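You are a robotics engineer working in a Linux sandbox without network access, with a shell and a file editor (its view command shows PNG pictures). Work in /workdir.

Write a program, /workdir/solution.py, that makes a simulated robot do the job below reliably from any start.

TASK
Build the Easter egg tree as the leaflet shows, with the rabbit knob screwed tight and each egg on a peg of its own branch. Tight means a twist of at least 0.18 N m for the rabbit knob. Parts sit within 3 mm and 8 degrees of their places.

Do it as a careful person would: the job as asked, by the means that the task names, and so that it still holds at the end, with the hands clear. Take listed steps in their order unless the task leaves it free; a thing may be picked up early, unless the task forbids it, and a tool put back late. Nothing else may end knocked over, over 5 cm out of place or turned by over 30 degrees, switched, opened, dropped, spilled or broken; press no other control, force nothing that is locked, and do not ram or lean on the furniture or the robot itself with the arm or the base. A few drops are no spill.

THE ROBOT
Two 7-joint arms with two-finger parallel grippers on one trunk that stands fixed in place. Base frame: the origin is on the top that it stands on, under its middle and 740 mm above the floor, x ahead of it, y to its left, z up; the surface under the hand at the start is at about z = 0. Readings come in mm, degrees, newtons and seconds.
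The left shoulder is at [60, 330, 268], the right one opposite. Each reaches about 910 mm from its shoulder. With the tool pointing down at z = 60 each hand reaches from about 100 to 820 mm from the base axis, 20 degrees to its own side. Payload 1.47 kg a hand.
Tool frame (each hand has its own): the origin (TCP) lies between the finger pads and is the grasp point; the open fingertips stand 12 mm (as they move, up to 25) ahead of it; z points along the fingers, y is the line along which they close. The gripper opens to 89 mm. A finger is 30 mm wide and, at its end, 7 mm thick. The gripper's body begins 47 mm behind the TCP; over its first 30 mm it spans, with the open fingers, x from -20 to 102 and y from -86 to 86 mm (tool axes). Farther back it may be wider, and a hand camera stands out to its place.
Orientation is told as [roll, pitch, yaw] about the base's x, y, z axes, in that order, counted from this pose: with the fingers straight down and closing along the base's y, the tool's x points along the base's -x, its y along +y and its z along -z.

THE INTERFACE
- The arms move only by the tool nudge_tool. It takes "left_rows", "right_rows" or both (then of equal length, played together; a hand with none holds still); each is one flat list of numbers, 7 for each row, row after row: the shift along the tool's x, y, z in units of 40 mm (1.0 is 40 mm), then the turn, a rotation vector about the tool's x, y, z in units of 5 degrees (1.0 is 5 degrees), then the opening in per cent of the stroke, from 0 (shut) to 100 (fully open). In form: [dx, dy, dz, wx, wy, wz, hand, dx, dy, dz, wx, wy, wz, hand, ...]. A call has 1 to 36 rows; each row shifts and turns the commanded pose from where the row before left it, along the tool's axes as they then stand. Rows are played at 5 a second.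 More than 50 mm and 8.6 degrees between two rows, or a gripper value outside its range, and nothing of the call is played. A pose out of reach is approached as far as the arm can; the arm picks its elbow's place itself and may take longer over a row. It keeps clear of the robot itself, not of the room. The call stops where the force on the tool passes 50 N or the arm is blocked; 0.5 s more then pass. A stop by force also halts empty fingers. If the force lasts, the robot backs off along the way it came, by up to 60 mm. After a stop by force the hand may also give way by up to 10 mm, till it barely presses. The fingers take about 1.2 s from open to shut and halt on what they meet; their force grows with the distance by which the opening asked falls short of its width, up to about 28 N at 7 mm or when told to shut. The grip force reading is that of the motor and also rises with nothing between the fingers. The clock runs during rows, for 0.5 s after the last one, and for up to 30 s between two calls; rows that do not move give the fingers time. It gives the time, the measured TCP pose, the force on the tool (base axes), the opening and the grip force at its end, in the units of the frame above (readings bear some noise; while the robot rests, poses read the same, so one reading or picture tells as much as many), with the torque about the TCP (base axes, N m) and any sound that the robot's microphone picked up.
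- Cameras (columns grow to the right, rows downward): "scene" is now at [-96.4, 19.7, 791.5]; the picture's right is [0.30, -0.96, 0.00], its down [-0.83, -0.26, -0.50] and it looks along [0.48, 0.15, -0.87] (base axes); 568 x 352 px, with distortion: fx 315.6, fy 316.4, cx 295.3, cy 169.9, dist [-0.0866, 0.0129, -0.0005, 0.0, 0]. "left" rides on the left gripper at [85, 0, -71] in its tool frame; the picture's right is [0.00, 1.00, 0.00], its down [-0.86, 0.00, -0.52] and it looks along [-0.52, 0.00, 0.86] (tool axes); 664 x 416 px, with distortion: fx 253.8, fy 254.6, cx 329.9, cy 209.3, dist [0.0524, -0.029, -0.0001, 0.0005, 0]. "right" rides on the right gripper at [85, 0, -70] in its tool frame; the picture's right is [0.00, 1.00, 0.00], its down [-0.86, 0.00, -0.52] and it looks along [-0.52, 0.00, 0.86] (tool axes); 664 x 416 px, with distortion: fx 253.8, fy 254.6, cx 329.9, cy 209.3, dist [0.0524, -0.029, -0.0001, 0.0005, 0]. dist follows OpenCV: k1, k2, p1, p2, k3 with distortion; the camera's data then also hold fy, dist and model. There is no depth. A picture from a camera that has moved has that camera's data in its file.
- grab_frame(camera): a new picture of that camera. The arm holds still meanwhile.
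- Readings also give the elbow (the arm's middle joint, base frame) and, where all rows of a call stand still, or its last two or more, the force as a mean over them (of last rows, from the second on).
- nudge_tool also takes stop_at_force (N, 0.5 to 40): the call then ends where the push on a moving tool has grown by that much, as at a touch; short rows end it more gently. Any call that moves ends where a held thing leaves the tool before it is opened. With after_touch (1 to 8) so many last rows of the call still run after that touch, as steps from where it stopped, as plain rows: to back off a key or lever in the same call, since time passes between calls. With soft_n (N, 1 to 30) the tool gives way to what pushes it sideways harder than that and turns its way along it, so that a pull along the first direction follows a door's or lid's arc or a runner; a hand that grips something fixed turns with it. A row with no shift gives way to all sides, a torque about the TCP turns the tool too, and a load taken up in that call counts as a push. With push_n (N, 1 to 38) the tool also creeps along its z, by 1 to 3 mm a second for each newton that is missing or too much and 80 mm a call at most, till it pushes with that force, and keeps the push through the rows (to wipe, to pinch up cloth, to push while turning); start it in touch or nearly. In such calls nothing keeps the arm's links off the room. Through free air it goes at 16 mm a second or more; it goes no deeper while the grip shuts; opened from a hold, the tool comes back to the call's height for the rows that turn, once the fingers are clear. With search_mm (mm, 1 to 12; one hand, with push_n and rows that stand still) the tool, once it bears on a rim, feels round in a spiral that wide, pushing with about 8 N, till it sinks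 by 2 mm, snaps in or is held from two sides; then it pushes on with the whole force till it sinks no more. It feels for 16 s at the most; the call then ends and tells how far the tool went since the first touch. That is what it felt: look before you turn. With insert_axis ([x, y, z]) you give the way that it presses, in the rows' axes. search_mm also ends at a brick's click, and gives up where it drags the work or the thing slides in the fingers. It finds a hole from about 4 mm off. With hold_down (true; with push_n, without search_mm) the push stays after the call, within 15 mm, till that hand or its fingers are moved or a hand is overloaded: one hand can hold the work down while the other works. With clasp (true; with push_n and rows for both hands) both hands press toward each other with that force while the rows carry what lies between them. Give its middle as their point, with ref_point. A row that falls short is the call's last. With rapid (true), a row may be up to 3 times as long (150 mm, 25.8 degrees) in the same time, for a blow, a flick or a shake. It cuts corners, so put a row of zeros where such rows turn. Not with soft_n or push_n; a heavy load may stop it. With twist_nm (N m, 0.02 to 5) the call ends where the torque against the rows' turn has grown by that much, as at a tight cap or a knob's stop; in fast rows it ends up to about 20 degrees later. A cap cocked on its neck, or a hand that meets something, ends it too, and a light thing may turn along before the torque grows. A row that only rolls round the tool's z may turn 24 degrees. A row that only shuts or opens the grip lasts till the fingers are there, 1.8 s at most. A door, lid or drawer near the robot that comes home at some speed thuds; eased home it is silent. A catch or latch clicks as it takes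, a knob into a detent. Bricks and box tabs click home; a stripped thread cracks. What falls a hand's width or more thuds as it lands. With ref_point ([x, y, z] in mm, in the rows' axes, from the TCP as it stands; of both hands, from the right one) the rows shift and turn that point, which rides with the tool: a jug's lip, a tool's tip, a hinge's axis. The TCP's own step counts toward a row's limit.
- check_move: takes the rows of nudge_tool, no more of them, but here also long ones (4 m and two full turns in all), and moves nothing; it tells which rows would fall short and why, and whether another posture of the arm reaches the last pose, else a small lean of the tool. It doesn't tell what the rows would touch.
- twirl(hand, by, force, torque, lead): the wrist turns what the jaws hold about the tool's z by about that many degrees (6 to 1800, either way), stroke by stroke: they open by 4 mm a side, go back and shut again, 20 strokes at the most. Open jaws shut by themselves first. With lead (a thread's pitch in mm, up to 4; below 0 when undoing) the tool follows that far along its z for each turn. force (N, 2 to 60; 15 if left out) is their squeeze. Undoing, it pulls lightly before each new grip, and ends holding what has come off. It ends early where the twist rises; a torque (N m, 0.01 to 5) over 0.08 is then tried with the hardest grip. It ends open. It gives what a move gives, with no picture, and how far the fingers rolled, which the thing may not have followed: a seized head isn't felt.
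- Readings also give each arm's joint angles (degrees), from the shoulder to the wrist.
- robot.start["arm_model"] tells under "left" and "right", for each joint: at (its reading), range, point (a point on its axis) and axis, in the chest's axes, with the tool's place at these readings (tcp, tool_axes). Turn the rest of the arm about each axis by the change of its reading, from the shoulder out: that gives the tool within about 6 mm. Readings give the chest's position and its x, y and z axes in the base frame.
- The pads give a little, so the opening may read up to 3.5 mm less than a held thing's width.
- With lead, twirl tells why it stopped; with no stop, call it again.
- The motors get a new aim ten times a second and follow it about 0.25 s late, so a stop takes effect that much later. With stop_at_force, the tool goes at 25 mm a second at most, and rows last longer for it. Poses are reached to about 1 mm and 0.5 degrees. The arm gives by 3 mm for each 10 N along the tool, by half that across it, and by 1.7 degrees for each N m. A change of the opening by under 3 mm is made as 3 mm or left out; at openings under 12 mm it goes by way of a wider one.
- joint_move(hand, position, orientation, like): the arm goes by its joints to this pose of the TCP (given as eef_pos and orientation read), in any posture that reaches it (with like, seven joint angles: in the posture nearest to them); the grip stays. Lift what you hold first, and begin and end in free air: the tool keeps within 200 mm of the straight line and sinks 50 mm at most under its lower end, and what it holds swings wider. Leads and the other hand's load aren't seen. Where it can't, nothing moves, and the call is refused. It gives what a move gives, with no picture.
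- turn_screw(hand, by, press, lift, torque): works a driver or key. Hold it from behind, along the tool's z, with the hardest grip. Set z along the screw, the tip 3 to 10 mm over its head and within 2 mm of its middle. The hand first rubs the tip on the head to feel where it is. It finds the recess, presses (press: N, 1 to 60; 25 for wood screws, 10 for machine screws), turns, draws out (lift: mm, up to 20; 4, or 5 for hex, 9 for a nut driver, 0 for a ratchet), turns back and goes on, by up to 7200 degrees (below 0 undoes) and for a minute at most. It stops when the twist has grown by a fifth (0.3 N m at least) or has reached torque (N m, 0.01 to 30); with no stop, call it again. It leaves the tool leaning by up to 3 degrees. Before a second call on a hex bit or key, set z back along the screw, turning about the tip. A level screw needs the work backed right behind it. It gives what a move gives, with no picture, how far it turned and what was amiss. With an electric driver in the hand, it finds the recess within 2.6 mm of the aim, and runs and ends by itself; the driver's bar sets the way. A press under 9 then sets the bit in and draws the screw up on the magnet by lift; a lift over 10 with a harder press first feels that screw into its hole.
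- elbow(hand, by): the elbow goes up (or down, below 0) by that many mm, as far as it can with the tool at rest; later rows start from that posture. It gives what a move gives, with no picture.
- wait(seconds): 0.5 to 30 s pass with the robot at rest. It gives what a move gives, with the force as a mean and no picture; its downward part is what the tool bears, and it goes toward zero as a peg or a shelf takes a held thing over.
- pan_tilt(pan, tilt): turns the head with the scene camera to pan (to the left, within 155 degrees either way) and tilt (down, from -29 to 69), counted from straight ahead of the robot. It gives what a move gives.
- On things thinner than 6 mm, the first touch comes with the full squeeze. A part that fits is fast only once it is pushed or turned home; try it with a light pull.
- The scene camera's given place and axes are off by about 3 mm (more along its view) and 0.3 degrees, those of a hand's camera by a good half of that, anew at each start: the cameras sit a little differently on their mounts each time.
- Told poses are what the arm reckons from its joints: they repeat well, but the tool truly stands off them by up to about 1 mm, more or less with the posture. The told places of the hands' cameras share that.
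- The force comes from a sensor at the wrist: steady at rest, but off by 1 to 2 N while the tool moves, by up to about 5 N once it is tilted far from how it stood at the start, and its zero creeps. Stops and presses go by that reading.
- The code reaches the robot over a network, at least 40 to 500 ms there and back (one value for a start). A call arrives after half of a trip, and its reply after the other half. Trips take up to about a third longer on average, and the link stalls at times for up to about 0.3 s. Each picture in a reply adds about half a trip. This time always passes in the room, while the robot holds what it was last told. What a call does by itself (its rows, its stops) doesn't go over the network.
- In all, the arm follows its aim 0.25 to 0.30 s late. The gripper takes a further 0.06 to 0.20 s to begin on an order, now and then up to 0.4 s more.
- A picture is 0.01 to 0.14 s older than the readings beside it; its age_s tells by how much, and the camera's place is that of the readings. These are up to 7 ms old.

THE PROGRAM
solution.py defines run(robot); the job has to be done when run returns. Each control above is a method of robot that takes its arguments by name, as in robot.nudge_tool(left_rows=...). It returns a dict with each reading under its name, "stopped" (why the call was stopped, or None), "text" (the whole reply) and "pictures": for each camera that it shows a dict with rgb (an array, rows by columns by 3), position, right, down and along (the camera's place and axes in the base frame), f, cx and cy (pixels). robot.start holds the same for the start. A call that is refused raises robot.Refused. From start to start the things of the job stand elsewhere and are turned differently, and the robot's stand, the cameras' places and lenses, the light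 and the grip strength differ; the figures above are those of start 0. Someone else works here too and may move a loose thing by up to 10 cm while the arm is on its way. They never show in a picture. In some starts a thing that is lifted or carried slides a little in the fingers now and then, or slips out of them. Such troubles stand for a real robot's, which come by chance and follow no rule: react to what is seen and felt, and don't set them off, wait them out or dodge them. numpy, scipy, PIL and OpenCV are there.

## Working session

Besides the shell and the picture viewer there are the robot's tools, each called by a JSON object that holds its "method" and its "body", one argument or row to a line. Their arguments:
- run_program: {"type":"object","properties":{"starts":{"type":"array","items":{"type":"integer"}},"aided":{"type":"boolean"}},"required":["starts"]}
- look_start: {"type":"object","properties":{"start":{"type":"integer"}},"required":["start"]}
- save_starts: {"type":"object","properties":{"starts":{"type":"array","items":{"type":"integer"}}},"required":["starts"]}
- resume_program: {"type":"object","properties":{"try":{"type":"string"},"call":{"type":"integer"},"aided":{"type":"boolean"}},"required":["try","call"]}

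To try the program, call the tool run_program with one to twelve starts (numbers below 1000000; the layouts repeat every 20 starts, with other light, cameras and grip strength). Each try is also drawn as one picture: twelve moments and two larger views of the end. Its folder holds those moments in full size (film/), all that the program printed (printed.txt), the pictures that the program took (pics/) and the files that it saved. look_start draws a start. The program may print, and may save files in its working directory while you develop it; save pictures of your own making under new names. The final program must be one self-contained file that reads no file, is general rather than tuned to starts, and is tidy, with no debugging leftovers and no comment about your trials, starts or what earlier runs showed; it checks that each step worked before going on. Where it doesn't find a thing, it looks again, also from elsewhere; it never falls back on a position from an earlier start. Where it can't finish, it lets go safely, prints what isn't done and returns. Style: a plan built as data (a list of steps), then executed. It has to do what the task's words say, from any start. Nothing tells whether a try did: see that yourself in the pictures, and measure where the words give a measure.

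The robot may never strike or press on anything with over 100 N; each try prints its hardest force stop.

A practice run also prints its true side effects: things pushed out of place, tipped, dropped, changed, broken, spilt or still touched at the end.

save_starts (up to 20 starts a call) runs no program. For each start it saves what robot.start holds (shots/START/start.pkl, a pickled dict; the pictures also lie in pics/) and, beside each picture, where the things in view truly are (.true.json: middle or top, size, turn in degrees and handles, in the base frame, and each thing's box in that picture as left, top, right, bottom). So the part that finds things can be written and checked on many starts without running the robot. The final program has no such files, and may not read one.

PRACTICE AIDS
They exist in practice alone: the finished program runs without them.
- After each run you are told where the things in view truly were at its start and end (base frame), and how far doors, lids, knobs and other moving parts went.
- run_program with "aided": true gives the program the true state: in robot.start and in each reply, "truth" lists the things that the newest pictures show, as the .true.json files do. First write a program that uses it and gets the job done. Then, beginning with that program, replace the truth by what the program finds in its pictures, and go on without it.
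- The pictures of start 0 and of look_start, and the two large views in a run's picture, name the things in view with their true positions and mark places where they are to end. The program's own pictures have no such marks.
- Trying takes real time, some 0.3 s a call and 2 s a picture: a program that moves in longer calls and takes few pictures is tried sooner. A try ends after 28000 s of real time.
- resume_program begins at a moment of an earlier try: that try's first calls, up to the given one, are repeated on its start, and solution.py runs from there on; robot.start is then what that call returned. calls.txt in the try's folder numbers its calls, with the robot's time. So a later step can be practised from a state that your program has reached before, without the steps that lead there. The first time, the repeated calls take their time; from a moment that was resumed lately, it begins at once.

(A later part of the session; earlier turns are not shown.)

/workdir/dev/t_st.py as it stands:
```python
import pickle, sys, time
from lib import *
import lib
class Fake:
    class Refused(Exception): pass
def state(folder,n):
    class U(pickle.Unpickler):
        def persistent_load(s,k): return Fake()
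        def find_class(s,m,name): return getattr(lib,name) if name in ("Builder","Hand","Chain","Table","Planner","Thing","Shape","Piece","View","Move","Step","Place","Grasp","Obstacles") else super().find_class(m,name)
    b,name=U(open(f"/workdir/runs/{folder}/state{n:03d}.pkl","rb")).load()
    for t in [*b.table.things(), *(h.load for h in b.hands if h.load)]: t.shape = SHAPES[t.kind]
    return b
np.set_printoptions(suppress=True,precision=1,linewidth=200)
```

```bash
cd /workdir/dev; cat p6_find.py
```

```text
# ---------------------------------------------------------------- finding things

LEAFLET_WIDTH, LEAFLET_LENGTH, LEAFLET_LEAN = 420.0, 305.0, 30.0
# The leaflet stands in the middle of the table's far side; these are counted from its foot.
TABLE_LOW, TABLE_HIGH, WALL = np.array([-560.0, -620.0]), np.array([203.0, 620.0]), 208.0
FARTHEST, MOST_PATCHES = 1660.0, 40
MAST_BOXES = [box((-52, -52, 0), (52, 52, 110)), box((-120, -28, 110), (30, 28, 390))]

Sighting = namedtuple("Sighting", "thing support colour contrast share")


def find_leaflet(views):
    """The place on the table of the middle of the leaflet's lower edge: a bright sheet on a darker ground."""
    half, slope = LEAFLET_WIDTH / 2, turn((0, LEAFLET_LEAN, 0))
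    rim = [((0, y, 6), -Z) for y in np.linspace(-half + 10, half - 10, 16)]
    rim += [((0, side * half, z), side * Y) for side in (-1, 1) for z in np.linspace(15, 130, 8)]
    places = np.array([(x, y, 0.0) for x in range(400, 700, 5) for y in range(-250, 400, 5)])
    score = np.zeros(len(places))
    for view in views:
        inner, outer = (view.project(places[:, None] + np.array([p + step * n for p, n in rim]) @ slope.T)
                        for step in (-5, 8))
        seen = ((inner > 0) & (inner < view.size - 1)).all(-1)
        step = view.sample(view.light, inner) - view.sample(view.light, outer)
        score += ((np.clip(step, -0.2, 0.6) - 0.1) * seen).sum(1)
    return places[score.argmax()] if score.max() > 6 else None


def table_tone(view):
    grid = np.array([(x, y, 0.0) for x in np.linspace(130, 480, 16) for y in np.linspace(-430, 430, 36)])
    return np.median(view.sample(view.chroma, view.project(grid[view.shows(grid)])), axis=0)


def lying(shape, position, direction):
    """The pose of a round part that lies on its side at a position on the ground, its top toward a heading."""
    middle = np.add(position, (0, 0, shape.width / 2))
    return spun(direction, middle) @ pose(axes=turn((0, 90, 0))) @ pose((0, 0, -shape.middle))


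def rolled(flat, roll):
    """The pose of a branch that has rolled over from a flat pose: onto its side, or farther onto its pegs."""
    return flat @ pose((0, 0, 14.3), turn((roll, 0, 0))) @ pose((0, 0, -BRANCH_THICKNESS / 2))


def foot_guess(view, mask):
    """The pose at which the foot's plate takes in the most white within a mask, and leaves the least round it."""
    grid = np.stack(np.meshgrid(np.arange(0, 800, 4), np.arange(-700, 700, 4), PLATE_TOP - 5), -1)[:, :, 0]
    white = view.sample(view.tone("white") * mask, view.project(grid))
    offsets = np.stack(np.meshgrid(np.arange(-140, 141, 4), np.arange(-140, 141, 4), 0), -1)[:, :, 0]
    gaps = box_gaps(offsets, [(spun(degrees), SHAPES["foot"].boxes[0][1]) for degrees in range(0, 180, 4)])
    scores = np.array([cv2.filter2D(white, -1, (gap < 0) - 2.0 * ((gap > 8) & (gap < 28))) for gap in gaps])
    k, row, column = np.unravel_index(scores.argmax(), scores.shape)
    return spun(4 * k, grid[row, column] * (1, 1, 0))


def main_strip(spots, width):
    """The spots within the straight strip of that width which holds the most of them."""
    across = (spots @ np.array([turn((0, 0, degrees))[:2, 0] for degrees in range(0, 180, 3)]).T).T
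    strips = (np.abs(across[:, ::10, None] - across[:, None]) < width / 2).reshape(-1, len(spots))
    return spots[strips[strips.sum(1).argmax()]]


def branch_guesses(shape, spots, ground):
    """Poses of a branch that may cover these spots, by itself or together with another one that it touches."""
    length, width = 2 * shape.boxes[0][1][:2]
    tangled = min(cv2.minAreaRect(spots)[1]) > 2 * width
    centre, sides, direction = cv2.minAreaRect(main_strip(spots, 1.5 * width) if tangled else spots)
    excess, middle = max(sides) - length, spun(direction + 90 * (sides[1] > sides[0]), (*centre, ground))
    if not -25 < excess < (50 if tangled else 30) or min(sides) < 0.4 * width:
        return []
    flat = [middle @ pose((share * excess, 0, 0)) for share in ((0, 0.5, -0.5) if tangled else (0,))]
    return [*flat, *(rolled(T, roll) for T in flat for roll in (90, -90, 125, -125))]


def guesses(view, shape, pixels, ground):
    """Poses of the shape that a patch of its colour may stand for, the likeliest first."""
    spots = view.on_level(pixels, ground + shape.middle)[:, :2].astype(np.float32)
    if shape.family == "branch":
        return branch_guesses(shape, spots, ground)
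    sides = cv2.minAreaRect(spots)[1]
    if max(sides) > 150 or min(sides) < 0.45 * shape.width:
        return []
    centre = np.r_[view.on_level(pixels.mean(0, keepdims=True), ground + shape.middle)[0, :2], ground]
    axis = heading(np.linalg.eigh(np.cov(spots.T))[1][:, 1])
    on_side = [lying(shape, centre, axis + k) for k in (0, 180, 90, 270)]
    return [*on_side, pose(centre)] if shape.family == "knob" else [pose(centre), *on_side]


def measure(thing, view, other_boxes, reach=10.0):
    """Fits a thing that rests on level ground to one view."""
    shape = thing.shape
    spin = 8 if shape.spins is not ALL_ROUND else 0 if thing.upright else 25
    sigma = np.array([reach, reach, 0, 0, 0, spin], float)
    found = fit(view, thing.pose, shape, sigma, other_boxes, reach)
    seen = Thing(thing.kind, found.pose, float(np.sum((view.eye - thing.middle) ** 2) / view.eye[2]))
    return Sighting(seen, found.support, *colour_match(view, found.pose, shape, other_boxes))


def whole_branch(view, branch, other_boxes):
    """Whether the view shows how long a branch is: by its hole and one end if it lies flat, else by both ends."""
    half = BRANCH_LENGTHS[branch.kind] / 2
    beyond, middle = (apply(branch.pose, [(x, 0, BRANCH_THICKNESS) for x in along])
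                      for along in ((-half - 9, half + 9), (0, -15, 15)))
    hole, *wood = view.sample(view.light, view.project(middle))
    ends = view.shows(beyond, other_boxes) & (view.sample(view.tone("green"), view.project(beyond)) < 0.5)
    return ends.any() and hole < min(wood) - 0.12 if branch.upright else ends.all()


def ears_shown(view, knob, pixels):
    """How surely a patch shows ears beside the knob's body, at the end where they belong."""
    body, ears = (covers(view, [b], pixels) for b in knob.boxes)
    return min(1.0, 12 * (ears & ~body).mean())


def pegs_shown(view, branch):
    """How surely there is bare wood where the branch's pegs belong."""
    pegs = apply(branch.pose, [(end * peg_reach(branch.kind), 0, z) for end in (1, -1) for z in (18, 22)])
    return view.sample(view.tone("wood"), view.project(pegs)).mean()


def covers(view, boxes, pixels):
    """Which of the pixels lie on the boxes as the view shows them."""
    if not boxes or not pixels.size:
        return np.zeros(len(pixels), bool)
    margin = 2 + 1 / view.pixels_per_mm(boxes[0][0][:3, 3])
    return crosses(view.eye + 2000 * view.rays(pixels), view.eye, [(middle, half + margin) for middle, half in boxes])


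def patches(view, pixels, boxes=(), bridge=1):
    """The patches that some pixels make beside the boxes, the largest first; gaps of `bridge` pixels are closed."""
    pixels = pixels[~covers(view, boxes, pixels)]
    mask = np.zeros(view.light.shape, np.uint8)
    mask[pixels[:, 1], pixels[:, 0]] = 1
    for operation, size in ((cv2.MORPH_OPEN, 3), (cv2.MORPH_CLOSE, bridge)):
        mask = cv2.morphologyEx(mask, operation, np.ones((size, size), np.uint8))
    _, labels, stats, _ = cv2.connectedComponentsWithStats(mask, connectivity=4)
    large = [label for label, area in enumerate(stats[:, cv2.CC_STAT_AREA]) if label and area >= 25]
    return sorted((np.argwhere(labels == label)[:, ::-1] for label in large), key=len, reverse=True)


def convincing(seen, support=0.45):
    return seen.support > support and seen.contrast > 0.45


def identify(view, tone, pixels, ground, other_boxes, expected):
    """The part that explains a patch of colour best, if any does and enough of it shows.

    Agreeing with an earlier view counts in favour; a part that has fallen over needs stronger signs.
    """
    trials = []
    for region in (pixels, *(pixels[covers(view, old.boxes, pixels)] for old in expected)):
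        trials = trials or [Thing(kind, T) for kind, shape in SHAPES.items() if shape.tone == tone and kind != "foot"
                            for T in guesses(view, shape, region, ground)]
    best, best_score = None, 0.0
    for trial in (*expected, *trials):
        seen, family = measure(trial, view, other_boxes), trial.shape.family
        familiar = any(alike(old, seen.thing) for old in expected)
        fallen = family != "knob" and not trial.upright
        covered = covers(view, seen.thing.boxes, pixels[::4]).mean()
        if covered < 0.1 or not convincing(seen, 0.65 if fallen and not familiar else 0.45):
            continue
        score = seen.support + seen.contrast + 2 * covered + 0.3 * familiar - fallen * (0.1 + seen.thing.distance / 1000)
        if family == "knob":
            score += 0.6 * ears_shown(view, seen.thing, pixels) - 0.1 * trial.upright
        elif family == "branch":
            score += 0.5 * pegs_shown(view, seen.thing) - 0.4
        if score > best_score:
            best, best_score = seen, score
        if score > 3.6 and family != "knob":
            break
    if best and tone == "green":
        return best if best.share >= 0.8 and whole_branch(view, best.thing, other_boxes) else None
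    return best if best and best.share >= 0.6 else None


class Table:
    """What is known of the table: the leaflet, the foot, the parts built onto it and the loose parts.

    `ghosts` are parts that seemed to be there from afar, but were not on a closer look.
    """

    def __init__(self, leaflet):
        self.leaflet = leaflet
        half = LEAFLET_WIDTH / 2 + 4
        self.fixtures = [*moved_boxes(pose(leaflet, turn((0, LEAFLET_LEAN, 0))),
                                      [box((-3, -half, -60), (140, half, LEAFLET_LENGTH + 4))]),
                         box((leaflet[0] + WALL, -2000, -100), (leaflet[0] + WALL + 500, 2000, 1500))]
        self.foot, self.built, self.loose, self.ghosts = None, {}, [], []

    @property
    def tree(self):
        return [self.foot, *self.built.values()] if self.foot else []

    def things(self, but=None):
        return [thing for thing in (*self.tree, *self.loose) if thing is not but]

    def boxes(self, but=None):
        return [self.fixtures[0], *(b for thing in self.things(but) for b in thing.boxes)]

    def tree_boxes(self, tone):
        """The boxes of the post, and of what else on the tree has that colour."""
        post = self.foot.boxes[1:] if self.foot else []
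        return [*(b for thing in self.tree if thing.shape.tone == tone for b in thing.boxes), *post]

    def inset(self, points):
        """How far inside the table's edges the points lie."""
        offset = np.asarray(points)[..., :2] - self.leaflet[:2]
        return np.minimum(offset - TABLE_LOW, TABLE_HIGH - offset).min(-1)

    def ground(self, point):
        """The height of what a part at this point would rest on: the foot's plate or the table."""
        return PLATE_TOP if self.foot and box_gaps(point * (1, 1, 0) + Z, self.foot.boxes[:1])[0] < 0 else 0.0

    def move_tree(self, foot):
        """Takes a new measurement of the foot, and the parts built onto it along with it."""
        found = foot.pose if angle(foot.pose[:3, 0], self.foot.pose[:3, 0]) < 90 else foot.pose @ spun(180)
        for thing in self.built.values():
            thing.pose = found @ inverse(self.foot.pose) @ thing.pose
        self.foot.pose, self.foot.distance = found, foot.distance

    def carrier(self, place):
        return next(thing for thing in self.built.values() if thing.kind == place.on)

    def target(self, place):
        if place.on:
            return self.carrier(place).pose @ pose((place.end * peg_reach(place.on), 0, place.height))
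        return self.foot.pose @ spun(place.turn, (0, 0, place.height))

    def add(self, place):
        self.built[place] = Thing(place.kind, self.target(place))

    def forget(self, thing):
        self.loose = [other for other in self.loose if other is not thing]
        self.ghosts.append(thing)

    def impossible(self, thing):
        """Whether a part would have to be inside the foot, or lie inside a standing part."""
        solid = self.tree[:1] if thing.upright else [other for other in self.things(but=thing) if other.upright]
        return any(overlap(thing, other) for other in solid)

    def neighbours(self, things):
        """The loose parts that lie close to these, the closest first."""
        others = [other for other in self.loose if other not in things]
        gaps = [min(gap_between(other, thing) for thing in things) for other in others]
        return [others[k] for k in np.argsort(gaps) if gaps[k] < 60]

    def open_ground(self, view):
        """The mask of the pixels that look onto the table's top with no fixture or arm before it."""
        grid = np.dstack(np.meshgrid(*(np.arange(1.5, length, 4) for length in view.size)))
        spots = view.on_level(grid.reshape(-1, 2), 18)
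        free = (self.inset(spots) > 5) & view.shows(spots, self.fixtures[:1], margin=2)
        return cv2.resize(free.reshape(grid.shape[:2]).astype(np.uint8), view.size, interpolation=cv2.INTER_NEAREST)

    def observe_foot(self, view, ground):
        """Brings the foot up to date from a view; the parts built onto it hide some of it."""
        shape = SHAPES["foot"]
        if self.foot:
            riding = [b for thing in self.built.values() for b in moved_boxes(inverse(self.foot.pose), thing.boxes)]
            shape = shape._replace(boxes=shape.boxes + riding)
            seen = measure(Thing("foot", self.foot.pose, shape=shape), view, self.fixtures[:1])
            if convincing(seen) and seen.share > 0.8 and seen.thing.distance < self.foot.distance:
                self.move_tree(seen.thing)
            if convincing(seen) or seen.share < 0.4:
                return
        seen = measure(Thing("foot", foot_guess(view, ground), shape=shape), view, self.fixtures[:1])
        if convincing(seen) and seen.share > 0.8:
            self.foot = self.foot or seen.thing
            self.move_tree(seen.thing)

    def sightings(self, view, ground, near, radius):
        """The loose parts that a view shows on the open ground, within a radius of a point."""
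        found = []
        for tone in (*EGG_COLOURS, "green", "white", "wood"):
            pixels, bridge = np.argwhere(ground & (view.tone(tone) > 0.5))[:, ::-1], 7 if tone in EGG_COLOURS else 1
            queue = patches(view, pixels, self.tree_boxes(tone), bridge)
            for patch in itertools.islice(queue, MOST_PATCHES):
                sample = patch[::1 + len(patch) // 600].astype(float)
                middle = view.on_level(sample, 18).mean(0)
                if len(patch) < 200 * view.pixels_per_mm(middle) ** 2 or np.linalg.norm((middle - near)[:2]) > radius:
                    continue
                screens = [self.fixtures[0], *(b for thing in (*self.tree, *found) for b in thing.boxes)]
                expected = [thing for thing in self.loose
                            if thing.shape.tone == tone and covers(view, thing.boxes, sample).mean() > 0.15]
                level = self.ground(view.on_level(sample, PLATE_TOP + 12).mean(0))
                seen = identify(view, tone, sample, level, screens, expected)
                if seen and seen.thing.distance < FARTHEST:
                    found.append(seen.thing)
                    queue += patches(view, patch, seen.thing.boxes, bridge)
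        return [thing for thing in found
                if not any(alike(ghost, thing) and thing.distance > ghost.distance - 50 for ghost in self.ghosts)]

    def observe(self, view, near=np.zeros(3), radius=2000.0):
        """Brings the loose parts up to date from a view, and returns those that it shows."""
        shown, ground = [], self.open_ground(view)
        self.observe_foot(view, ground)
        for thing in self.sightings(view, ground, near, radius):
            same = [old for old in self.loose if old.shape.tone == thing.shape.tone and overlap(old, thing)
                    and (old.kind == thing.kind or old not in shown)]
            self.ghosts += [old for old in same if old.distance > thing.distance + 100 and not alike(old, thing)]
            if same and thing.distance > same[0].distance + 100 and alike(same[0], thing):
                thing = same[0]
            self.loose = [old for old in self.loose if old not in same] + [thing]
            shown.append(thing)
        self.loose = [thing for thing in self.loose if not self.impossible(thing)]
        for thing in [t for t in self.loose if t not in shown and np.linalg.norm((t.middle - near)[:2]) < radius]:
            seen = measure(thing, view, self.boxes(but=thing))
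            if seen.share > 0.4 and convincing(seen, 0.5):
                if seen.thing.distance < thing.distance + 100:
                    thing.pose, thing.distance = seen.thing.pose, seen.thing.distance
                shown.append(thing)
            elif seen.share > 0.5 and seen.contrast < 0.25:
                self.loose.remove(thing)
        return shown


def gap_between(a, b):
    return (cdist(a.balls[:, :3], b.balls[:, :3]) - a.balls[:, 3:] - b.balls[:, 3]).min()


def overlap(a, b):
    """Whether two measurements put their parts in the same space."""
    return gap_between(a, b) < -7


def alike(a, b):
    """Whether two measurements agree, as well as they can from where they were taken."""
    return (a.kind == b.kind and angle(a.pose[:3, 2], b.pose[:3, 2]) < 20
            and np.linalg.norm((a.middle - b.middle)[:2]) < 2 + 0.015 * max(a.distance, b.distance))
```

```bash
cd /workdir/dev; cat p5_arm.py; grep -v '^   seen\|^      lag' ../runs/032_start10/log.txt | sed -n '/#80 /,/#96 /p' | cut -c1-260
```

```text
# ---------------------------------------------------------------- the arms' geometry

def tool_pose(position, facing, lean=0.0):
    """The tool with its camera toward the heading `facing`; a lean above 0 tips the hand toward the camera."""
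    return pose(position, turn((0, 0, facing)) @ turn((0, lean, 0)) * (1, -1, -1))


def facing_of(T):
    return heading(T[:3, 1]) + 90


def lean_of(T):
    return math.degrees(math.atan2(-T[2, 0], -T[2, 2]))


class Chain:
    """The joints of one arm. The methods take many postures at once, as rows of angles."""

    def __init__(self, model, chest):
        self.points = apply(chest, model["point"])
        self.axes = unit(np.array(model["axis"]) @ chest[:3, :3].T)
        self.rest = np.array(model["at"])
        self.rest_tool = chest @ pose(model["tcp"], nearest_rotation(model["tool_axes"]).T)
        self.low, self.high = np.array(model["range"]).T
        self.shoulder, self.sense = self.points[0], np.sign(self.axes[0, 2])
        self.twists = np.zeros((7, 4, 4))
        self.twists[:, :3, :3] = np.cross(np.eye(3), self.axes[:, None])
        self.twists[:, :3, 3] = np.cross(self.points, self.axes)

    def forward(self, joints):
        """The tool's pose, and a point on each joint's axis with its direction."""
        a = np.radians(joints - self.rest).T[..., None, None]
        twists = self.twists[:, None]
        steps = np.eye(4) + np.sin(a) * twists + (1 - np.cos(a)) * (twists @ twists)
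        links = np.stack(list(itertools.accumulate(steps, np.matmul)), 1)
        points = (links[..., :3, :3] @ self.points[..., None])[..., 0] + links[..., :3, 3]
        return links[:, -1] @ self.rest_tool, points, (links[..., :3, :3] @ self.axes[..., None])[..., 0]

    def toward(self, joints, targets, rounds):
        """The postures that reach the targets by the least turning of joints, and whether they do."""
        for _ in range(rounds):
            tool, points, axes = self.forward(joints)
            jacobian = np.concatenate([np.cross(axes, tool[:, None, :3, 3] - points) / 1000, axes], -1)
            swing = Rotation.from_matrix(targets[:, :3, :3] @ tool[:, :3, :3].swapaxes(1, 2)).as_rotvec()
            miss = np.c_[(targets[:, :3, 3] - tool[:, :3, 3]) / 1000, swing]
            pull = np.linalg.solve(jacobian.swapaxes(1, 2) @ jacobian + 1e-5 * np.eye(6), miss[..., None])
            step = np.degrees(jacobian @ pull)[..., 0]
            joints = joints + step * np.minimum(1, 25 / (np.abs(step).max(1, keepdims=True) + 1e-9))
        return joints, np.abs(step).max(1) < 1.5

    def plain(self, targets, swivel=0.0):
        """The postures at the targets with the elbow up, or swung aside by `swivel`."""
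        seeds = []
        for T in targets:
            azimuth = self.polar(shifted(T, -200 * T[:3, 2]))[1]
            roll = wrapped(facing_of(T) - azimuth)
            seeds.append([self.sense * azimuth - swivel, 0, swivel, 120, 0, 60, -self.sense * roll])
        return self.toward(np.array(seeds), np.array(targets), 14)

    def follow(self, joints, path):
        """The postures that the arm passes on a path, or None if it cannot keep to it."""
        postures = [np.asarray(joints, float)]
        for T in path:
            joints, reached = self.toward(postures[-1][None], T[None], 2)
            if not reached[0] or self.slack(joints)[0] < 0 or np.abs(joints[0] - postures[-1]).max() > 22:
                return None
            postures.append(joints[0])
        return np.array(postures)

    def slack(self, joints):
        """How many degrees are left before a joint comes near its stop or the arm near full stretch."""
        return np.minimum(np.minimum(joints - self.low, self.high - joints).min(-1) - 5, joints[..., 3] - 32)

    def polar(self, T):
        """A tool pose as distance and azimuth from the shoulder, height, facing from that azimuth, and lean."""
        offset = T[:2, 3] - self.shoulder[:2]
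        return np.array([np.linalg.norm(offset), heading(offset), T[2, 3], wrapped(facing_of(T) - heading(offset)),
                         lean_of(T)])

    def from_polar(self, distance, azimuth, height, roll, lean):
        position = apply(spun(azimuth, (*self.shoulder[:2], 0)), (distance, 0, height))
        return tool_pose(position, azimuth + roll, lean)

    def path(self, waypoints, stride=36.0):
        """Poses through the waypoints, a stride apart at most, that swing round the shoulder."""
        poses = []
        for a, b in itertools.pairwise(waypoints):
            start, end = self.polar(a), self.polar(b)
            change = end - start
            if abs(change[3]) > 330:
                change[3] = wrapped(change[3])
            length = math.hypot(change[0], change[2], math.radians(change[1]) * max(start[0], end[0]))
            count = math.ceil(max(length, 4.6 * math.hypot(change[1] + change[3], change[4])) / stride)
            poses += [self.from_polar(*(start + change * k / count)) for k in range(1, count)] + [b]
        return poses

    def balls(self, joints):
        """Balls that cover the links from the upper arm to the wrist."""
        _, points, _ = self.forward(joints)
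        spans = [(0, 2, 0.5, 72), (0, 2, 0.8, 72), (2, 3, 0.5, 92), (3, 4, 0.25, 72), (3, 4, 0.5, 64), (3, 4, 0.75, 60),
                 (4, 5, 0, 62)]
        balls = [np.c_[points[:, a] + share * (points[:, b] - points[:, a]), np.full(len(points), radius)]
                 for a, b, share, radius in spans]
        tool = self.forward(joints)[0]
        balls += [np.c_[tool[:, :3, 3] - back * tool[:, :3, 2], np.full(len(points), 46)] for back in (190, 245)]
        return np.stack(balls, 1)

    def column_balls(self):
        """Balls that cover the arm's foot and column, with the room that the robot keeps round them."""
        return np.array([(*self.shoulder[:2], z, 67) for z in np.linspace(10, self.shoulder[2], 9)])

    def resting_balls(self, joints):
        """Balls that cover the shoulder's housing and the links, with the room that the robot keeps round them."""
        axis = self.forward(joints[None])[2][0, 1] * self.sense
        housing = [(*(self.shoulder + out * axis + up * Z), 68) for out, up in ((35, 0), (70, 0), (60, 60), (25, 90))]
        return np.r_[housing, self.balls(joints[None])[0] + (0, 0, 0, 20)]


def hand_boxes(opening):
    return [*finger_boxes(opening), *BODY_BOXES, *CAMERA_BOXES]


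class Obstacles:
    """What a hand has to keep clear of: balls, large boxes and the table."""

    def __init__(self, balls, boxes):
        self.balls, self.boxes = np.concatenate([np.zeros((0, 4)), *balls]), boxes

    def gaps(self, tools, boxes):
        """For each box riding on the tool, its least distance from anything over these poses."""
        tools, points = np.array(tools), corners(boxes)
        local = (self.balls[:, :3] - tools[:, None, :3, 3]) @ tools[:, :3, :3]
        radii = np.broadcast_to(self.balls[:, 3], local.shape[:2])
        outside = np.maximum(points.min((0, 1)) - local, local - points.max((0, 1))).max(-1)
        near = outside - radii < 30
        gaps = (box_gaps(local[near], boxes) - radii[near]).min(1, initial=30)
        points = points[:, None] @ tools[:, :3, :3].swapaxes(1, 2) + tools[:, None, :3, 3]
        return np.minimum(gaps, np.minimum(box_gaps(points, self.boxes).min(0), points[..., 2] + 1).min((1, 2)))

    def arm_gap(self, chain, postures):
        """For each posture, the least distance of the arm's links from anything but its own base."""
        links = chain.balls(postures)
        others = self.balls[np.linalg.norm(self.balls[:, :2] - chain.shoulder[:2], axis=1) > 60]
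        apart = cdist(links[..., :3].reshape(-1, 3), others[:, :3]) - others[:, 3]
        gaps = np.minimum(apart.min(1).reshape(links.shape[:2]), box_gaps(links[..., :3], self.boxes).min(0))
        return (np.minimum(gaps, links[..., 2]) - links[..., 3]).min(1)


  #80 t=161 nudge r n=3  p=[322.7, 36.7, 258.7] o=[0.0, 0.4, -89.2] F=[0.0, 0.0, -1.0] M=[0.03, -0.01, 0.02] w=27.9 q=[42, -5, 12, 117, 1, 67, -38] 
Setback in step 'put on longest branch': the longest branch does not go down to its place
 STATE 80 recover
  #81 picture right
  #82 t=166 nudge r n=16  p=[213.4, 240.2, 88.1] o=[-0.1, 0.7, -139.8] F=[0.2, 0.1, -0.5] M=[0.02, -0.01, 0.02] w=27.9 q=[60, 33, 18, 98, -12, 51, 43] 
  #83 picture right
 L #83 load s=0.92 n=166 k=1 moved [ 0.2  0.   0.   0.1  0.1 -0. ] err [0.8 1.3 0.7] tilt 1 vs 0.5
  #84 t=171 nudge r n=20 {'stop_at_force': 2.5} p=[212.4, 238.9, 27.7] o=[0.0, 0.1, -140.3] F=[0.0, 0.0, -0.1] M=[0.07, -0.06, 0.0] w=27.9 q=[61, 39, 16, 98, -14, 45, 44] stopped in row 20 (right hand): TOUCH
  #85 t=173 nudge r n=2  p=[212.3, 238.9, 27.7] o=[0.0, 0.1, -140.3] F=[-0.1, -0.1, -0.4] M=[0.0, -0.02, 0.01] w=43.2 q=[61, 39, 16, 98, -14, 45, 44] 
  #86 t=174 nudge r n=5  p=[212.8, 237.9, 102.7] o=[0.0, 0.1, -140.3] F=[0.0, 0.2, -0.2] M=[-0.05, -0.01, 0.0] w=43.2 q=[60, 31, 18, 97, -12, 53, 43] 
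  #87 joint_move REFUSED it found no way there; nothing moved
Setback in step 'put on longest branch': joint_move was refused: it found no way there; nothing moved
 STATE 87 recover
  #88 joint_move REFUSED it found no way there; nothing moved
Setback in step 'put on longest branch': joint_move was refused: it found no way there; nothing moved
 STATE 88 recover
  #89 joint_move REFUSED it found no way there; nothing moved
Setback in step 'put on longest branch': joint_move was refused: it found no way there; nothing moved
 STATE 89 recover
  #90 joint_move REFUSED it found no way there; nothing moved
Setback in step 'put on longest branch': joint_move was refused: it found no way there; nothing moved
 STATE 90 recover
  #91 joint_move REFUSED it found no way there; nothing moved
Setback in step 'put on longest branch': joint_move was refused: it found no way there; nothing moved
 STATE 91 recover
  #92 joint_move REFUSED it found no way there; nothing moved
Setback in step 'put on longest branch': joint_move was refused: it found no way there; nothing moved
 STATE 92 recover
  #93 joint_move REFUSED it found no way there; nothing moved
Setback in step 'put on longest branch': joint_move was refused: it found no way there; nothing moved
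 STATE 93 recover
  #94 joint_move REFUSED it found no way there; nothing moved
Setback in step 'put on longest branch': joint_move was refused: it found no way there; nothing moved
  #95 joint_move REFUSED it found no way there; nothing moved
While standing back: joint_move was refused: it found no way there; nothing moved
  #96 t=180 nudge r n=16  p=[269.0, 181.1, 357.0] o=[0.0, 0.1, -140.3] F=[0.0, 0.1, 0.0] M=[-0.02, 0.0, 0.01] w=43.2 q=[52, 17, 20, 75, -6, 89, 32] 
```

```bash
cd /workdir/runs; for f in $(grep -l REFUSED 02[4-9]*/log.txt 03*/log.txt); do echo "== $f"; grep -v '^   seen\|^      lag' $f | grep -m1 -B6 -A7 REFUSED | cut -c1-200; done 2>&1 | head -90
```

```text
== 027_start48/log.txt
  #97 picture left
Setback in step 'put on bead': the bead is not where it was seen
 STATE 97 recover
  #98 picture left
 C #98 bead none colour 0.00 contrast 0.00 share 0.00 dz 0.0
  #99 t=266 nudge l n=18  p=[241.0, -172.2, 360.7] o=[-0.3, -0.2, -30.6] F=[0.4, -0.1, -0.1] M=[0.02, 0.07, -0.01] w=88.5 q=[66, 12, 5, 81, -1, 87, -140] 
  #100 joint_move REFUSED it found no way there; nothing moved
Setback in step 'put on bead': joint_move was refused: it found no way there; nothing moved
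 STATE 100 recover
  #101 t=270 joint l n=0  p=[274.2, 702.7, 390.1] o=[-0.1, 0.0, -119.8] F=[0.5, 0.0, 0.1] M=[0.0, 0.09, -0.01] w=88.5 q=[-59, -8, -1, 99, 0, 89, 0] 
  #102 t=272 pan_t r n=0 {'pan': 0, 'tilt': 62} p=[275.4, -701.7, 390.5] o=[0.0, 0.1, 120.0] F=[-0.3, 0.0, -0.2] M=[0.01, -0.03, -0.03] w=28.9 q=[-58, -8, -2, 99, 0, 89, 0] 
  #103 picture scene
 STATE 103 put_on
 PICK #103 t=272 bead [ 159. -139.   17.] right c=5.7 off=11 lean=41 roll=-45>-125 J3=0 aside=60 to [302. 175. 135.]
== 027_start50/log.txt
  #18 t=53 nudge l n=13  p=[186.8, 62.6, 359.9] o=[0.1, 0.1, 97.3] F=[-0.1, -0.3, -0.2] M=[0.05, -0.01, -0.01] w=47.3 q=[59, -35, 4, 126, 2, 88, -21] 
  #19 t=57 joint l n=0  p=[274.2, 702.3, 390.1] o=[-0.1, 0.0, -119.9] F=[-0.2, -0.3, 0.0] M=[0.06, -0.03, 0.0] w=47.3 q=[-59, -8, -1, 99, 0, 89, 0] 
  #20 t=58 pan_t r n=0 {'pan': 0, 'tilt': 62} p=[274.8, -702.2, 390.3] o=[0.0, 0.0, 119.9] F=[0.1, 0.2, 0.0] M=[-0.03, 0.02, 0.01] w=88.7 q=[-59, -8, -1, 99, 0, 89, 0] 
  #21 picture scene
 STATE 21 make_room
 PICK #21 t=58 rabbit knob [186.  71.  16.] left c=9.8 off=-18 lean=-55 roll=-18>78 J3=0 aside=60 to [480. 422.  30.]
  #22 joint_move REFUSED it found no way there; nothing moved
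Setback in step 'make room': joint_move was refused: it found no way there; nothing moved
 STATE 22 recover
  #23 picture left
  #24 t=70 pan_t r n=0 {'pan': 0, 'tilt': 62} p=[274.8, -702.2, 390.3] o=[0.0, 0.0, 119.9] F=[0.1, 0.3, 0.0] M=[-0.04, 0.02, 0.01] w=88.7 q=[-59, -8, -1, 99, 0, 89, 0] 
  #25 picture scene
 STATE 25 make_room
 PICK #25 t=70 rabbit knob [186.  71.  16.] right c=12.0 off=11 lean=30 roll=25>-32 J3=-0 aside=60 to [163. 123.  37.]
== 030_start47/log.txt
  #453 picture right
 C #453 blue egg s=0.93 n=80 k=1 colour 1.00 contrast 1.00 share 1.00 dz 0.6
Done: put on blue egg
 STATE 453 put_on
 PICK #453 t=1236 blue egg [ 222. -178.   22.] left c=3.3 off=0 lean=-0 roll=27>35 J3=0 aside=60 to [465. 120. 138.]
  #454 t=1239 nudge r n=10  p=[275.7, 94.4, 360.9] o=[0.1, 0.0, -6.4] F=[1.1, 0.0, 0.4] M=[0.01, 0.15, -0.01] w=53.5 q=[31, 0, 32, 95, 0, 85, -111] 
  #455 joint_move REFUSED it found no way there; nothing moved
Setback in step 'put on blue egg': joint_move was refused: it found no way there; nothing moved
 STATE 455 recover
  #456 picture left
 C #456 blue egg none colour 0.00 contrast -0.00 share 1.00 dz 0.0
  #457 t=1244 joint r n=0  p=[275.9, -701.6, 389.6] o=[-0.1, -0.1, 120.2] F=[0.7, -0.6, 0.2] M=[0.11, 0.1, -0.01] w=53.5 q=[-55, -8, -5, 99, -1, 89, 0] 
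  #458 t=1245 pan_t r n=0 {'pan': 0, 'tilt': 62} p=[275.8, -701.6, 389.6] o=[-0.1, -0.1, 120.2] F=[0.6, -0.5, 0.0] M=[0.09, 0.08, -0.01] w=53.5 q=[-55, -8, -5, 99, -1, 89, 0] 
  #459 picture scene
== 032_start10/log.txt
  #82 t=166 nudge r n=16  p=[213.4, 240.2, 88.1] o=[-0.1, 0.7, -139.8] F=[0.2, 0.1, -0.5] M=[0.02, -0.01, 0.02] w=27.9 q=[60, 33, 18, 98, -12, 51, 43] 
  #83 picture right
 L #83 load s=0.92 n=166 k=1 moved [ 0.2  0.   0.   0.1  0.1 -0. ] err [0.8 1.3 0.7] tilt 1 vs 0.5
  #84 t=171 nudge r n=20 {'stop_at_force': 2.5} p=[212.4, 238.9, 27.7] o=[0.0, 0.1, -140.3] F=[0.0, 0.0, -0.1] M=[0.07, -0.06, 0.0] w=27.9 q=[61, 39, 16, 98, -14, 45, 44] stopped in row 20 (right hand
  #85 t=173 nudge r n=2  p=[212.3, 238.9, 27.7] o=[0.0, 0.1, -140.3] F=[-0.1, -0.1, -0.4] M=[0.0, -0.02, 0.01] w=43.2 q=[61, 39, 16, 98, -14, 45, 44] 
  #86 t=174 nudge r n=5  p=[212.8, 237.9, 102.7] o=[0.0, 0.1, -140.3] F=[0.0, 0.2, -0.2] M=[-0.05, -0.01, 0.0] w=43.2 q=[60, 31, 18, 97, -12, 53, 43] 
  #87 joint_move REFUSED it found no way there; nothing moved
Setback in step 'put on longest branch': joint_move was refused: it found no way there; nothing moved
 STATE 87 recover
  #88 joint_move REFUSED it found no way there; nothing moved
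Setback in step 'put on longest branch': joint_move was refused: it found no way there; nothing moved
 STATE 88 recover
  #89 joint_move REFUSED it found no way there; nothing moved
Setback in step 'put on longest branch': joint_move was refused: it found no way there; nothing moved
```

```bash
cd /workdir/runs; grep -v '^   seen\|^      lag' 032_start25/log.txt | cut -c1-230 | grep -n 'Setback\|Done\|PICK\|^\* \| R #' | head -60; cat ../dev/drop2.py
```

```text
5:Done: survey
7:Done: site foot
9:Done: make room
11: PICK #4 t=16 longest branch [388. 262.   7.] left c=6.4 off=76 lean=-0 roll=9>-32 J3=-0 aside=60 to [415.  45.  67.]
24: R #15 foot none
25:Setback in step 'put on longest branch': the foot is not where it was seen
39:Done: site foot
41: PICK #25 t=71 bead [386. 114.  42.] right c=5.4 off=-5 lean=-15 roll=-84>-81 J3=0 aside=60 to [325. 266.  35.]
44:* #27 stops so far: 1, the hardest at 57 N | stopped in row 14 (right hand): the force on the tool passed its limit at 57 N (the readings are from after the stop); the commanded pose is now the measured one
45:Setback in step 'make room': the right hand did not arrive: stopped in row 14 (right hand): the force on the tool passed its limit at 57 N (the readings are from after the stop); the commanded pose is now the measured one
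48:* #28 stops so far: 1, the hardest at 57 N
50:* #29 stops so far: 1, the hardest at 57 N
52:* #30 stops so far: 1, the hardest at 57 N
55:* #32 stops so far: 1, the hardest at 57 N
57:* #33 stops so far: 1, the hardest at 57 N
59:* #34 stops so far: 1, the hardest at 57 N
62:Done: site foot
64:Done: make room
66: PICK #35 t=99 longest branch [130. -10.   7.] left c=8.0 off=76 lean=-0 roll=-1>132 J3=-0 aside=60 to [370. 196.  67.]
68:* #36 stops so far: 1, the hardest at 57 N
70:* #37 stops so far: 1, the hardest at 57 N
72:* #38 stops so far: 1, the hardest at 57 N
75:* #40 stops so far: 1, the hardest at 57 N
77:* #41 stops so far: 1, the hardest at 57 N
79:* #42 stops so far: 1, the hardest at 57 N
81:* #43 stops so far: 1, the hardest at 57 N
83:* #44 stops so far: 1, the hardest at 57 N
85: R #45 foot s=1.00 n=101 k=1 moved [-0.1  0.3] -0.1 err [-0.2  0.4] 0.2
88:* #46 stops so far: 1, the hardest at 57 N
90:* #47 stops so far: 1, the hardest at 57 N
94:* #49 stops so far: 1, the hardest at 57 N
96:* #50 stops so far: 1, the hardest at 57 N
98:* #51 stops so far: 1, the hardest at 57 N
101:* #52 stops so far: 1, the hardest at 57 N
103:* #53 stops so far: 1, the hardest at 57 N
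106:Done: put on longest branch
108: PICK #54 t=153 bead [356. -39.  17.] left c=5.2 off=11 lean=41 roll=-97>-54 J3=-0 aside=60 to [394. 114.  87.]
110:* #55 stops so far: 1, the hardest at 57 N
112:* #56 stops so far: 1, the hardest at 57 N
114:* #57 stops so far: 1, the hardest at 57 N
116:* #58 stops so far: 1, the hardest at 57 N
119:* #60 stops so far: 1, the hardest at 57 N
121:* #61 stops so far: 1, the hardest at 57 N
123:* #62 stops so far: 1, the hardest at 57 N
125:* #63 stops so far: 1, the hardest at 57 N
126:Setback in step 'put on bead': the fingers did not close on the bead
129:* #64 stops so far: 1, the hardest at 57 N
131:* #65 stops so far: 1, the hardest at 57 N
135:* #67 stops so far: 1, the hardest at 57 N
137:* #68 stops so far: 1, the hardest at 57 N
139:* #69 stops so far: 1, the hardest at 57 N
142:Done: site foot
144:Done: make room
146: PICK #70 t=191 bead [307.  24.  17.] left c=5.0 off=11 lean=41 roll=-67>-25 J3=-0 aside=60 to [400. 115.  87.]
148:* #71 stops so far: 1, the hardest at 57 N
150:* #72 stops so far: 1, the hardest at 57 N
152:* #73 stops so far: 1, the hardest at 57 N
155:* #75 stops so far: 1, the hardest at 57 N
157:* #76 stops so far: 1, the hardest at 57 N
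159:* #77 stops so far: 1, the hardest at 57 N

# ================= drop tests (development only)
DROPS = {"long branch": "across", "short branch": "tree", "bead": "tree", "blue egg": "tree", "purple egg": "tree", "longest branch": "foot"}
_fetch = Workplace.fetch
def _fetch2(b, kind, target, rise):
    h = _fetch(b, kind, target, rise); how = DROPS.pop(kind, None)
    rng = np.random.default_rng(int(abs(b.table.leaflet[1])) + len(DROPS))
    if how == "foot":
        by = apply(spun(rng.uniform(0, 360)), (rng.uniform(20, 45), 0, 0)); b.table.foot.pose = shifted(b.table.foot.pose, by); print("FOOT BELIEF", by.round())
        try: b.drive(h, shifted(h.aim, by))
        except Trouble: pass
    if how in (None, "foot"): return h
    goals = []
    if how == "across":
        for o in b.table.loose:
            if o.shape.family == "branch":
                goals += [shifted(o.pose @ spun(s + rng.uniform(-25, 25)) @ pose((rng.uniform(-70, 70), 0, 0)), 80 * Z) @ inverse(h.load.pose) for s in (90, -90, 50, -50, 130, -130)]
    else:
        goals = [shifted(h.aim, apply(spun(a), (rng.uniform(35, 70), 0, 0))) for a in rng.uniform(0, 360, 10)]
    for g in goals:
        if b.planner.obstacles(h).gaps([g], h.boxes()).min() > 10 and b.planner.way(h, g):
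            b.drive(h, g); h.set_grip(70); h.set_grip(0); print("DROPPED", kind, how, (h.tool @ h.load.pose)[:3, 3].round()); h.check_load()
    return h
Workplace.fetch = _fetch2
```

```bash
cd /workdir/runs; grep -v '^      lag' 032_start25/log.txt | cut -c1-330 | sed -n '1,62p'; cd ../dev; cat pv.py
```

```text
   seen pink egg 305.2 -137.1; pink egg 370.2 -214.3; blue egg 166.8 -220.5; blue egg 367.5 -280.9; yellow egg 274.5 -204.1; yellow egg 383.8 -484.4; purple egg 448.4 -305.3; purple egg 583.4 -357.9; longest branch 391.8 258.9; long branch 375.7 434.1; short branch 242.8 64.6; shortest branch 436.8 314.6; rabbit knob 455.6 -163.
   seen pink egg 302.4 -132.5; pink egg 367.0 -209.3; blue egg 363.3 -275.1; yellow egg 271.6 -199.1; purple egg 444.1 -298.8; purple egg 578.1 -350.0; longest branch 388.0 262.4; long branch 371.5 437.5; shortest branch 432.7 318.4; rabbit knob 450.6 -156.5 lying; bead 277.6 -57.3; bead 354.4 -39.6; short branch 239.5 67.8
   seen pink egg 302.9 -133.5; pink egg 367.3 -210.2; blue egg 364.0 -276.1; yellow egg 272.1 -200.1; yellow egg 380.8 -477.7; purple egg 444.8 -299.5; purple egg 579.0 -351.7; rabbit knob 451.3 -157.4 lying; bead 278.0 -58.7; bead 354.6 -41.2; bead 308.8 -383.5; short branch 239.5 67.8
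  #1 t=10 joint l n=0  p=[274.6, 703.2, 389.9] o=[0.3, 0.0, -119.8] F=[-0.1, 0.0, -0.2] M=[0.01, -0.02, 0.01] w=88.9 q=[-56, -8, -3, 99, 0, 89, 0] 
  #2 t=14 joint r n=0  p=[274.9, -702.0, 389.8] o=[0.0, 0.1, 119.7] F=[0.1, 0.2, 0.0] M=[-0.02, 0.02, 0.0] w=88.9 q=[-60, -8, 0, 99, 0, 89, 0] 
  #3 t=16 pan_t r n=0 {'pan': 0, 'tilt': 62} p=[275.1, -702.1, 390.1] o=[0.0, 0.1, 119.9] F=[0.1, 0.1, -0.1] M=[-0.01, 0.0, -0.01] w=88.9 q=[-60, -8, 0, 99, 0, 89, 0] 
  #4 picture scene
   seen pink egg 367.3 -210.2; pink egg 302.9 -133.5; blue egg 167.2 -220.4; blue egg 364.0 -276.1; yellow egg 272.1 -200.1; yellow egg 380.8 -477.7; purple egg 444.8 -299.5; purple egg 579.0 -351.7; longest branch 388.0 262.4; short branch 239.5 67.8; shortest branch 432.7 318.4; rabbit knob 451.3 -157.4 lying; bead 278.0 -58.7
Done: survey
 STATE 4 site_foot
Done: site foot
 STATE 4 make_room
Done: make room
 STATE 4 put_on
 PICK #4 t=16 longest branch [388. 262.   7.] left c=6.4 off=76 lean=-0 roll=9>-32 J3=-0 aside=60 to [415.  45.  67.]
  #5 t=22 joint l n=0  p=[464.8, 263.5, 359.7] o=[0.0, 0.2, -179.9] F=[-0.5, -0.2, -0.1] M=[0.03, -0.08, 0.01] w=88.9 q=[8, -13, 1, 109, 0, 84, 9] 
  #6 t=27 nudge l n=13  p=[462.5, 262.0, 96.8] o=[0.0, -0.1, -179.9] F=[0.1, 0.3, 0.1] M=[-0.04, 0.02, 0.0] w=43.2 q=[8, 1, 1, 140, 0, 39, 10] 
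  #7 t=29 nudge l n=2  p=[462.6, 261.3, 96.6] o=[0.0, -0.1, 179.8] F=[0.2, 0.1, -0.2] M=[-0.03, 0.04, 0.0] w=88.6 q=[8, 1, 2, 140, 0, 39, 9] 
  #8 picture left
   seen longest branch 389.3 261.8; shortest branch 434.3 317.8; long branch 373.0 436.4
  #9 t=32 nudge l n=4  p=[463.5, 261.3, 76.9] o=[0.0, -0.1, 179.8] F=[0.3, 0.1, -0.1] M=[-0.03, 0.05, 0.0] w=43.2 q=[8, 4, 2, 141, 0, 36, 10] 
  #10 t=35 nudge l n=11 {'stop_at_force': 5} p=[466.1, 262.0, 26.6] o=[0.0, -0.1, 179.8] F=[-0.1, 0.3, -0.6] M=[-0.05, -0.01, 0.0] w=43.2 q=[8, 12, 1, 141, 0, 27, 10] 
  #11 t=37 nudge l n=2  p=[466.1, 262.0, 26.7] o=[0.0, -0.1, -179.8] F=[-0.2, 0.0, -0.2] M=[-0.01, -0.03, 0.0] w=28.1 q=[8, 12, 1, 141, 0, 27, 10] 
  #12 t=39 nudge l n=5  p=[465.7, 261.9, 96.7] o=[0.0, 0.0, -179.8] F=[0.1, 0.1, -0.8] M=[-0.02, -0.02, 0.0] w=28.1 q=[8, 1, 2, 140, 0, 39, 10] 
  #13 t=44 nudge l n=19  p=[413.1, 45.1, 258.2] o=[0.1, 0.0, 109.1] F=[0.3, 0.1, -0.8] M=[-0.06, 0.02, 0.01] w=28.1 q=[24, -4, 14, 116, 1, 68, -33] 
FOOT BELIEF [ 10. -40.   0.]
  #14 t=46 nudge l n=7  p=[422.5, 4.9, 258.1] o=[0.1, 0.0, 109.2] F=[0.0, 0.5, -0.7] M=[-0.13, -0.01, 0.0] w=28.1 q=[26, 2, 16, 109, -1, 68, -28] 
  #15 picture left
 R #15 foot none
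Setback in step 'put on longest branch': the foot is not where it was seen
 STATE 15 recover
  #16 picture left
   seen pink egg 303.0 -133.7; short branch 239.5 67.8; bead 278.4 -58.4; bead 355.4 -40.7; blue egg 164.5 -217.3
  #17 t=53 nudge l n=17  p=[141.0, -84.6, 87.7] o=[0.3, -0.1, 100.1] F=[0.1, 0.2, -0.8] M=[-0.08, 0.01, 0.0] w=28.1 q=[43, 5, 36, 138, -5, 38, 2] 
  #18 picture left
 L #18 load s=0.95 n=166 k=1 moved [ 0.1 -0.1 -0.1 -0.   0.  -0. ] err [ 0.  -0.4 -0.4] tilt 0 vs 0.3
  #19 t=59 nudge l n=21 {'stop_at_force': 2.5} p=[144.0, -86.0, 26.9] o=[0.0, 0.0, 100.1] F=[-0.2, 0.3, -0.1] M=[-0.1, -0.02, 0.0] w=28.1 q=[46, 16, 31, 138, -17, 29, 11] stopped in row 21 (left hand): TOUCH
  #20 t=61 nudge l n=2  p=[144.1, -86.0, 26.8] o=[0.0, 0.0, 100.1] F=[-0.2, 0.3, -0.3] M=[-0.05, -0.03, 0.0] w=43.2 q=[46, 16, 31, 138, -17, 29, 11] 
  #21 t=63 nudge l n=5  p=[143.7, -85.8, 101.4] o=[0.0, 0.0, 100.1] F=[0.0, 0.0, -0.1] M=[-0.01, 0.01, -0.01] w=43.2 q=[42, 4, 37, 137, -3, 41, 1] 
  #22 t=66 nudge l n=13  p=[142.0, -85.2, 359.9] o=[0.0, 0.0, 100.1] F=[0.2, 0.3, -0.1] M=[-0.05, 0.03, -0.01] w=43.2 q=[41, -13, 33, 106, 7, 84, -7] 
  #23 t=69 joint l n=0  p=[274.5, 702.4, 390.3] o=[0.0, -0.2, -120.1] F=[-0.1, 0.1, -0.2] M=[-0.02, -0.01, -0.01] w=43.2 q=[-59, -8, -1, 99, 0, 89, 0] 
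  #24 t=71 pan_t r n=0 {'pan': 0, 'tilt': 62} p=[275.0, -702.1, 390.0] o=[0.0, 0.1, 119.9] F=[-0.2, -0.1, 0.2] M=[0.01, -0.04, -0.01] w=88.9 q=[-60, -8, 0, 99, 0, 89, 0] 
  #25 picture scene
   seen pink egg 367.3 -210.2; pink egg 303.0 -133.7; blue egg 164.5 -217.3; blue egg 364.0 -276.1; yellow egg 272.1 -200.1; yellow egg 380.8 -477.7; purple egg 444.8 -299.5; purple egg 579.0 -351.7; short branch 239.5 67.8; shortest branch 434.3 317.8; rabbit knob 451.3 -157.4 lying; bead 278.4 -58.4; bead 355.4 -40.7; bead 308
 STATE 25 site_foot
Done: site foot
 STATE 25 make_room
 PICK #25 t=71 bead [386. 114.  42.] right c=5.4 off=-5 lean=-15 roll=-84>-81 J3=0 aside=60 to [325. 266.  35.]
  #26 t=80 joint r n=0  p=[375.1, 108.7, 360.3] o=[0.0, 0.0, 150.0] F=[-0.4, 0.1, 0.2] M=[-0.01, -0.06, 0.0] w=88.9 q=[52, 14, 2, 78, 0, 88, 85] 
  #27 t=84 nudge r n=15  p=[387.1, 124.2, 159.5] o=[-4.1, 15.4, 148.8] F=[-1.9, -0.5, 2.0] M=[-0.02, -0.1, 0.0] w=48.2 q=[58, 18, 1, 107, -20, 52, 102] stops so far: 1, the hardest at 57 N | stopped in row 14 (right hand): the force on the tool passed its limit at 57 N (the readings are from after the stop); the commanded pose i
* #27 stops so far: 1, the hardest at 57 N | stopped in row 14 (right hand): the force on the tool passed its limit at 57 N (the readings are from after the stop); the commanded pose is now the measured one
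Setback in step 'make room': the right hand did not arrive: stopped in row 14 (right hand): the force on the tool passed its limit at 57 N (the readings are from after the stop); the commanded pose is now the measured one
 STATE 27 recover
  #28 t=86 nudge r n=3  p=[388.3, 123.8, 189.3] o=[-3.5, 15.1, 148.9] F=[-0.1, 0.1, 0.1] M=[0.0, -0.01, -0.01] w=48.2 q=[58, 17, 2, 104, -19, 57, 100] stops so far: 1, the hardest at 57 N
* #28 stops so far: 1, the hardest at 57 N
  #29 t=87 nudge r n=3  p=[388.6, 124.4, 219.2] o=[-3.7, 15.1, 148.9] F=[0.1, -0.1, 0.4] M=[0.02, 0.02, -0.01] w=48.2 q=[58, 15, 2, 101, -18, 61, 99] stops so far: 1, the hardest at 57 N
* #29 stops so far: 1, the hardest at 57 N
  #30 t=88 nudge r n=3  p=[388.9, 123.9, 249.3] o=[-3.7, 15.4, 148.9] F=[-0.1, -0.2, 0.1] M=[0.03, -0.02, 0.01] w=48.2 q=[58, 14, 2, 98, -18, 66, 98] stops so far: 1, the hardest at 57 N
* #30 stops so far: 1, the hardest at 57 N
  #31 picture right
   seen pink egg 367.3 -210.2; pink egg 303.0 -133.7; yellow egg 272.1 -200.1; shortest branch 434.3 317.8; bead 279.4 -57.3; bead 356.1 -39.5; long branch 373.0 436.4; longest branch 130.0 -10.0; short branch 241.4 67.8
  #32 t=93 nudge r n=9  p=[378.6, 107.1, 359.7] o=[0.1, -0.2, 150.0] F=[0.1, -0.2, 0.3] M=[0.03, 0.0, -0.01] w=48.2 q=[51, 14, 3, 78, -1, 88, 84] stops so far: 1, the hardest at 57 N
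"""view(run, n): the View that the program had at its call n, with the table it knew"""
from t_st import *
import glob, json, re
from PIL import Image
def pic(path):
    d=json.load(open(path[:-4]+'.json'));d['rgb']=np.array(Image.open(path).convert('RGB'));return d
def pictures(run):
    d=sorted(glob.glob('/workdir/runs/'+run+'*'))[0]
    ns=[int(m[1]) for m in re.finditer(r'#(\d+) picture',open(d+'/log.txt').read())]
    ps=[p for p in sorted(glob.glob(d+'/pics/*.png'),key=lambda p:int(p.split('/')[-1].split('_')[0])) if not p.split('/')[-1].startswith('000')]
    return d,dict(zip(ns,ps))
def view(run,n):
    d,ps=pictures(run);s=pickle.load(open(f'{d}/v{n:03d}.pkl','rb'));v=View(pic(ps[n]))
    v.camera,v.screens,v.table_tone=s['camera'],s['screens'],s['tone']
    tb=Table(s['leaflet']);t=s['table']
    if t['foot']: tb.foot=Thing('foot',*t['foot'])
    tb.built={Place(*p):Thing(p[0],T) for p,T in t['built']};tb.loose=[Thing(*x) for x in t['loose']];tb.ghosts=[Thing(*x) for x in t['ghosts']]
    return v,tb,s
COL={'table':(90,60,40),'white':(255,255,255),'wood':(255,150,0),'green':(0,200,0),'pink':(255,100,160),'blue':(0,120,255),'yellow':(255,255,0),'purple':(160,0,255)}
def tones(v): return sum(v.tone(k)[...,None]*np.array(c) for k,c in COL.items()).clip(0,255).astype(np.uint8)
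def show(run,*ns):
    rows=[]
    for n in ns:
        v,tb,s=view(run,n);a=np.hstack([(255*(v.rgb/255)**.8).astype(np.uint8),tones(v)]);rows.append(np.pad(a,((0,0),(0,1328-a.shape[1]),(0,0))));print(n,s['side'],v.table_tone*100)
    Image.fromarray(np.vstack(rows)).save('/workdir/pics/z.png')
if __name__=='__main__': show(sys.argv[1],*map(int,sys.argv[2:]))
```

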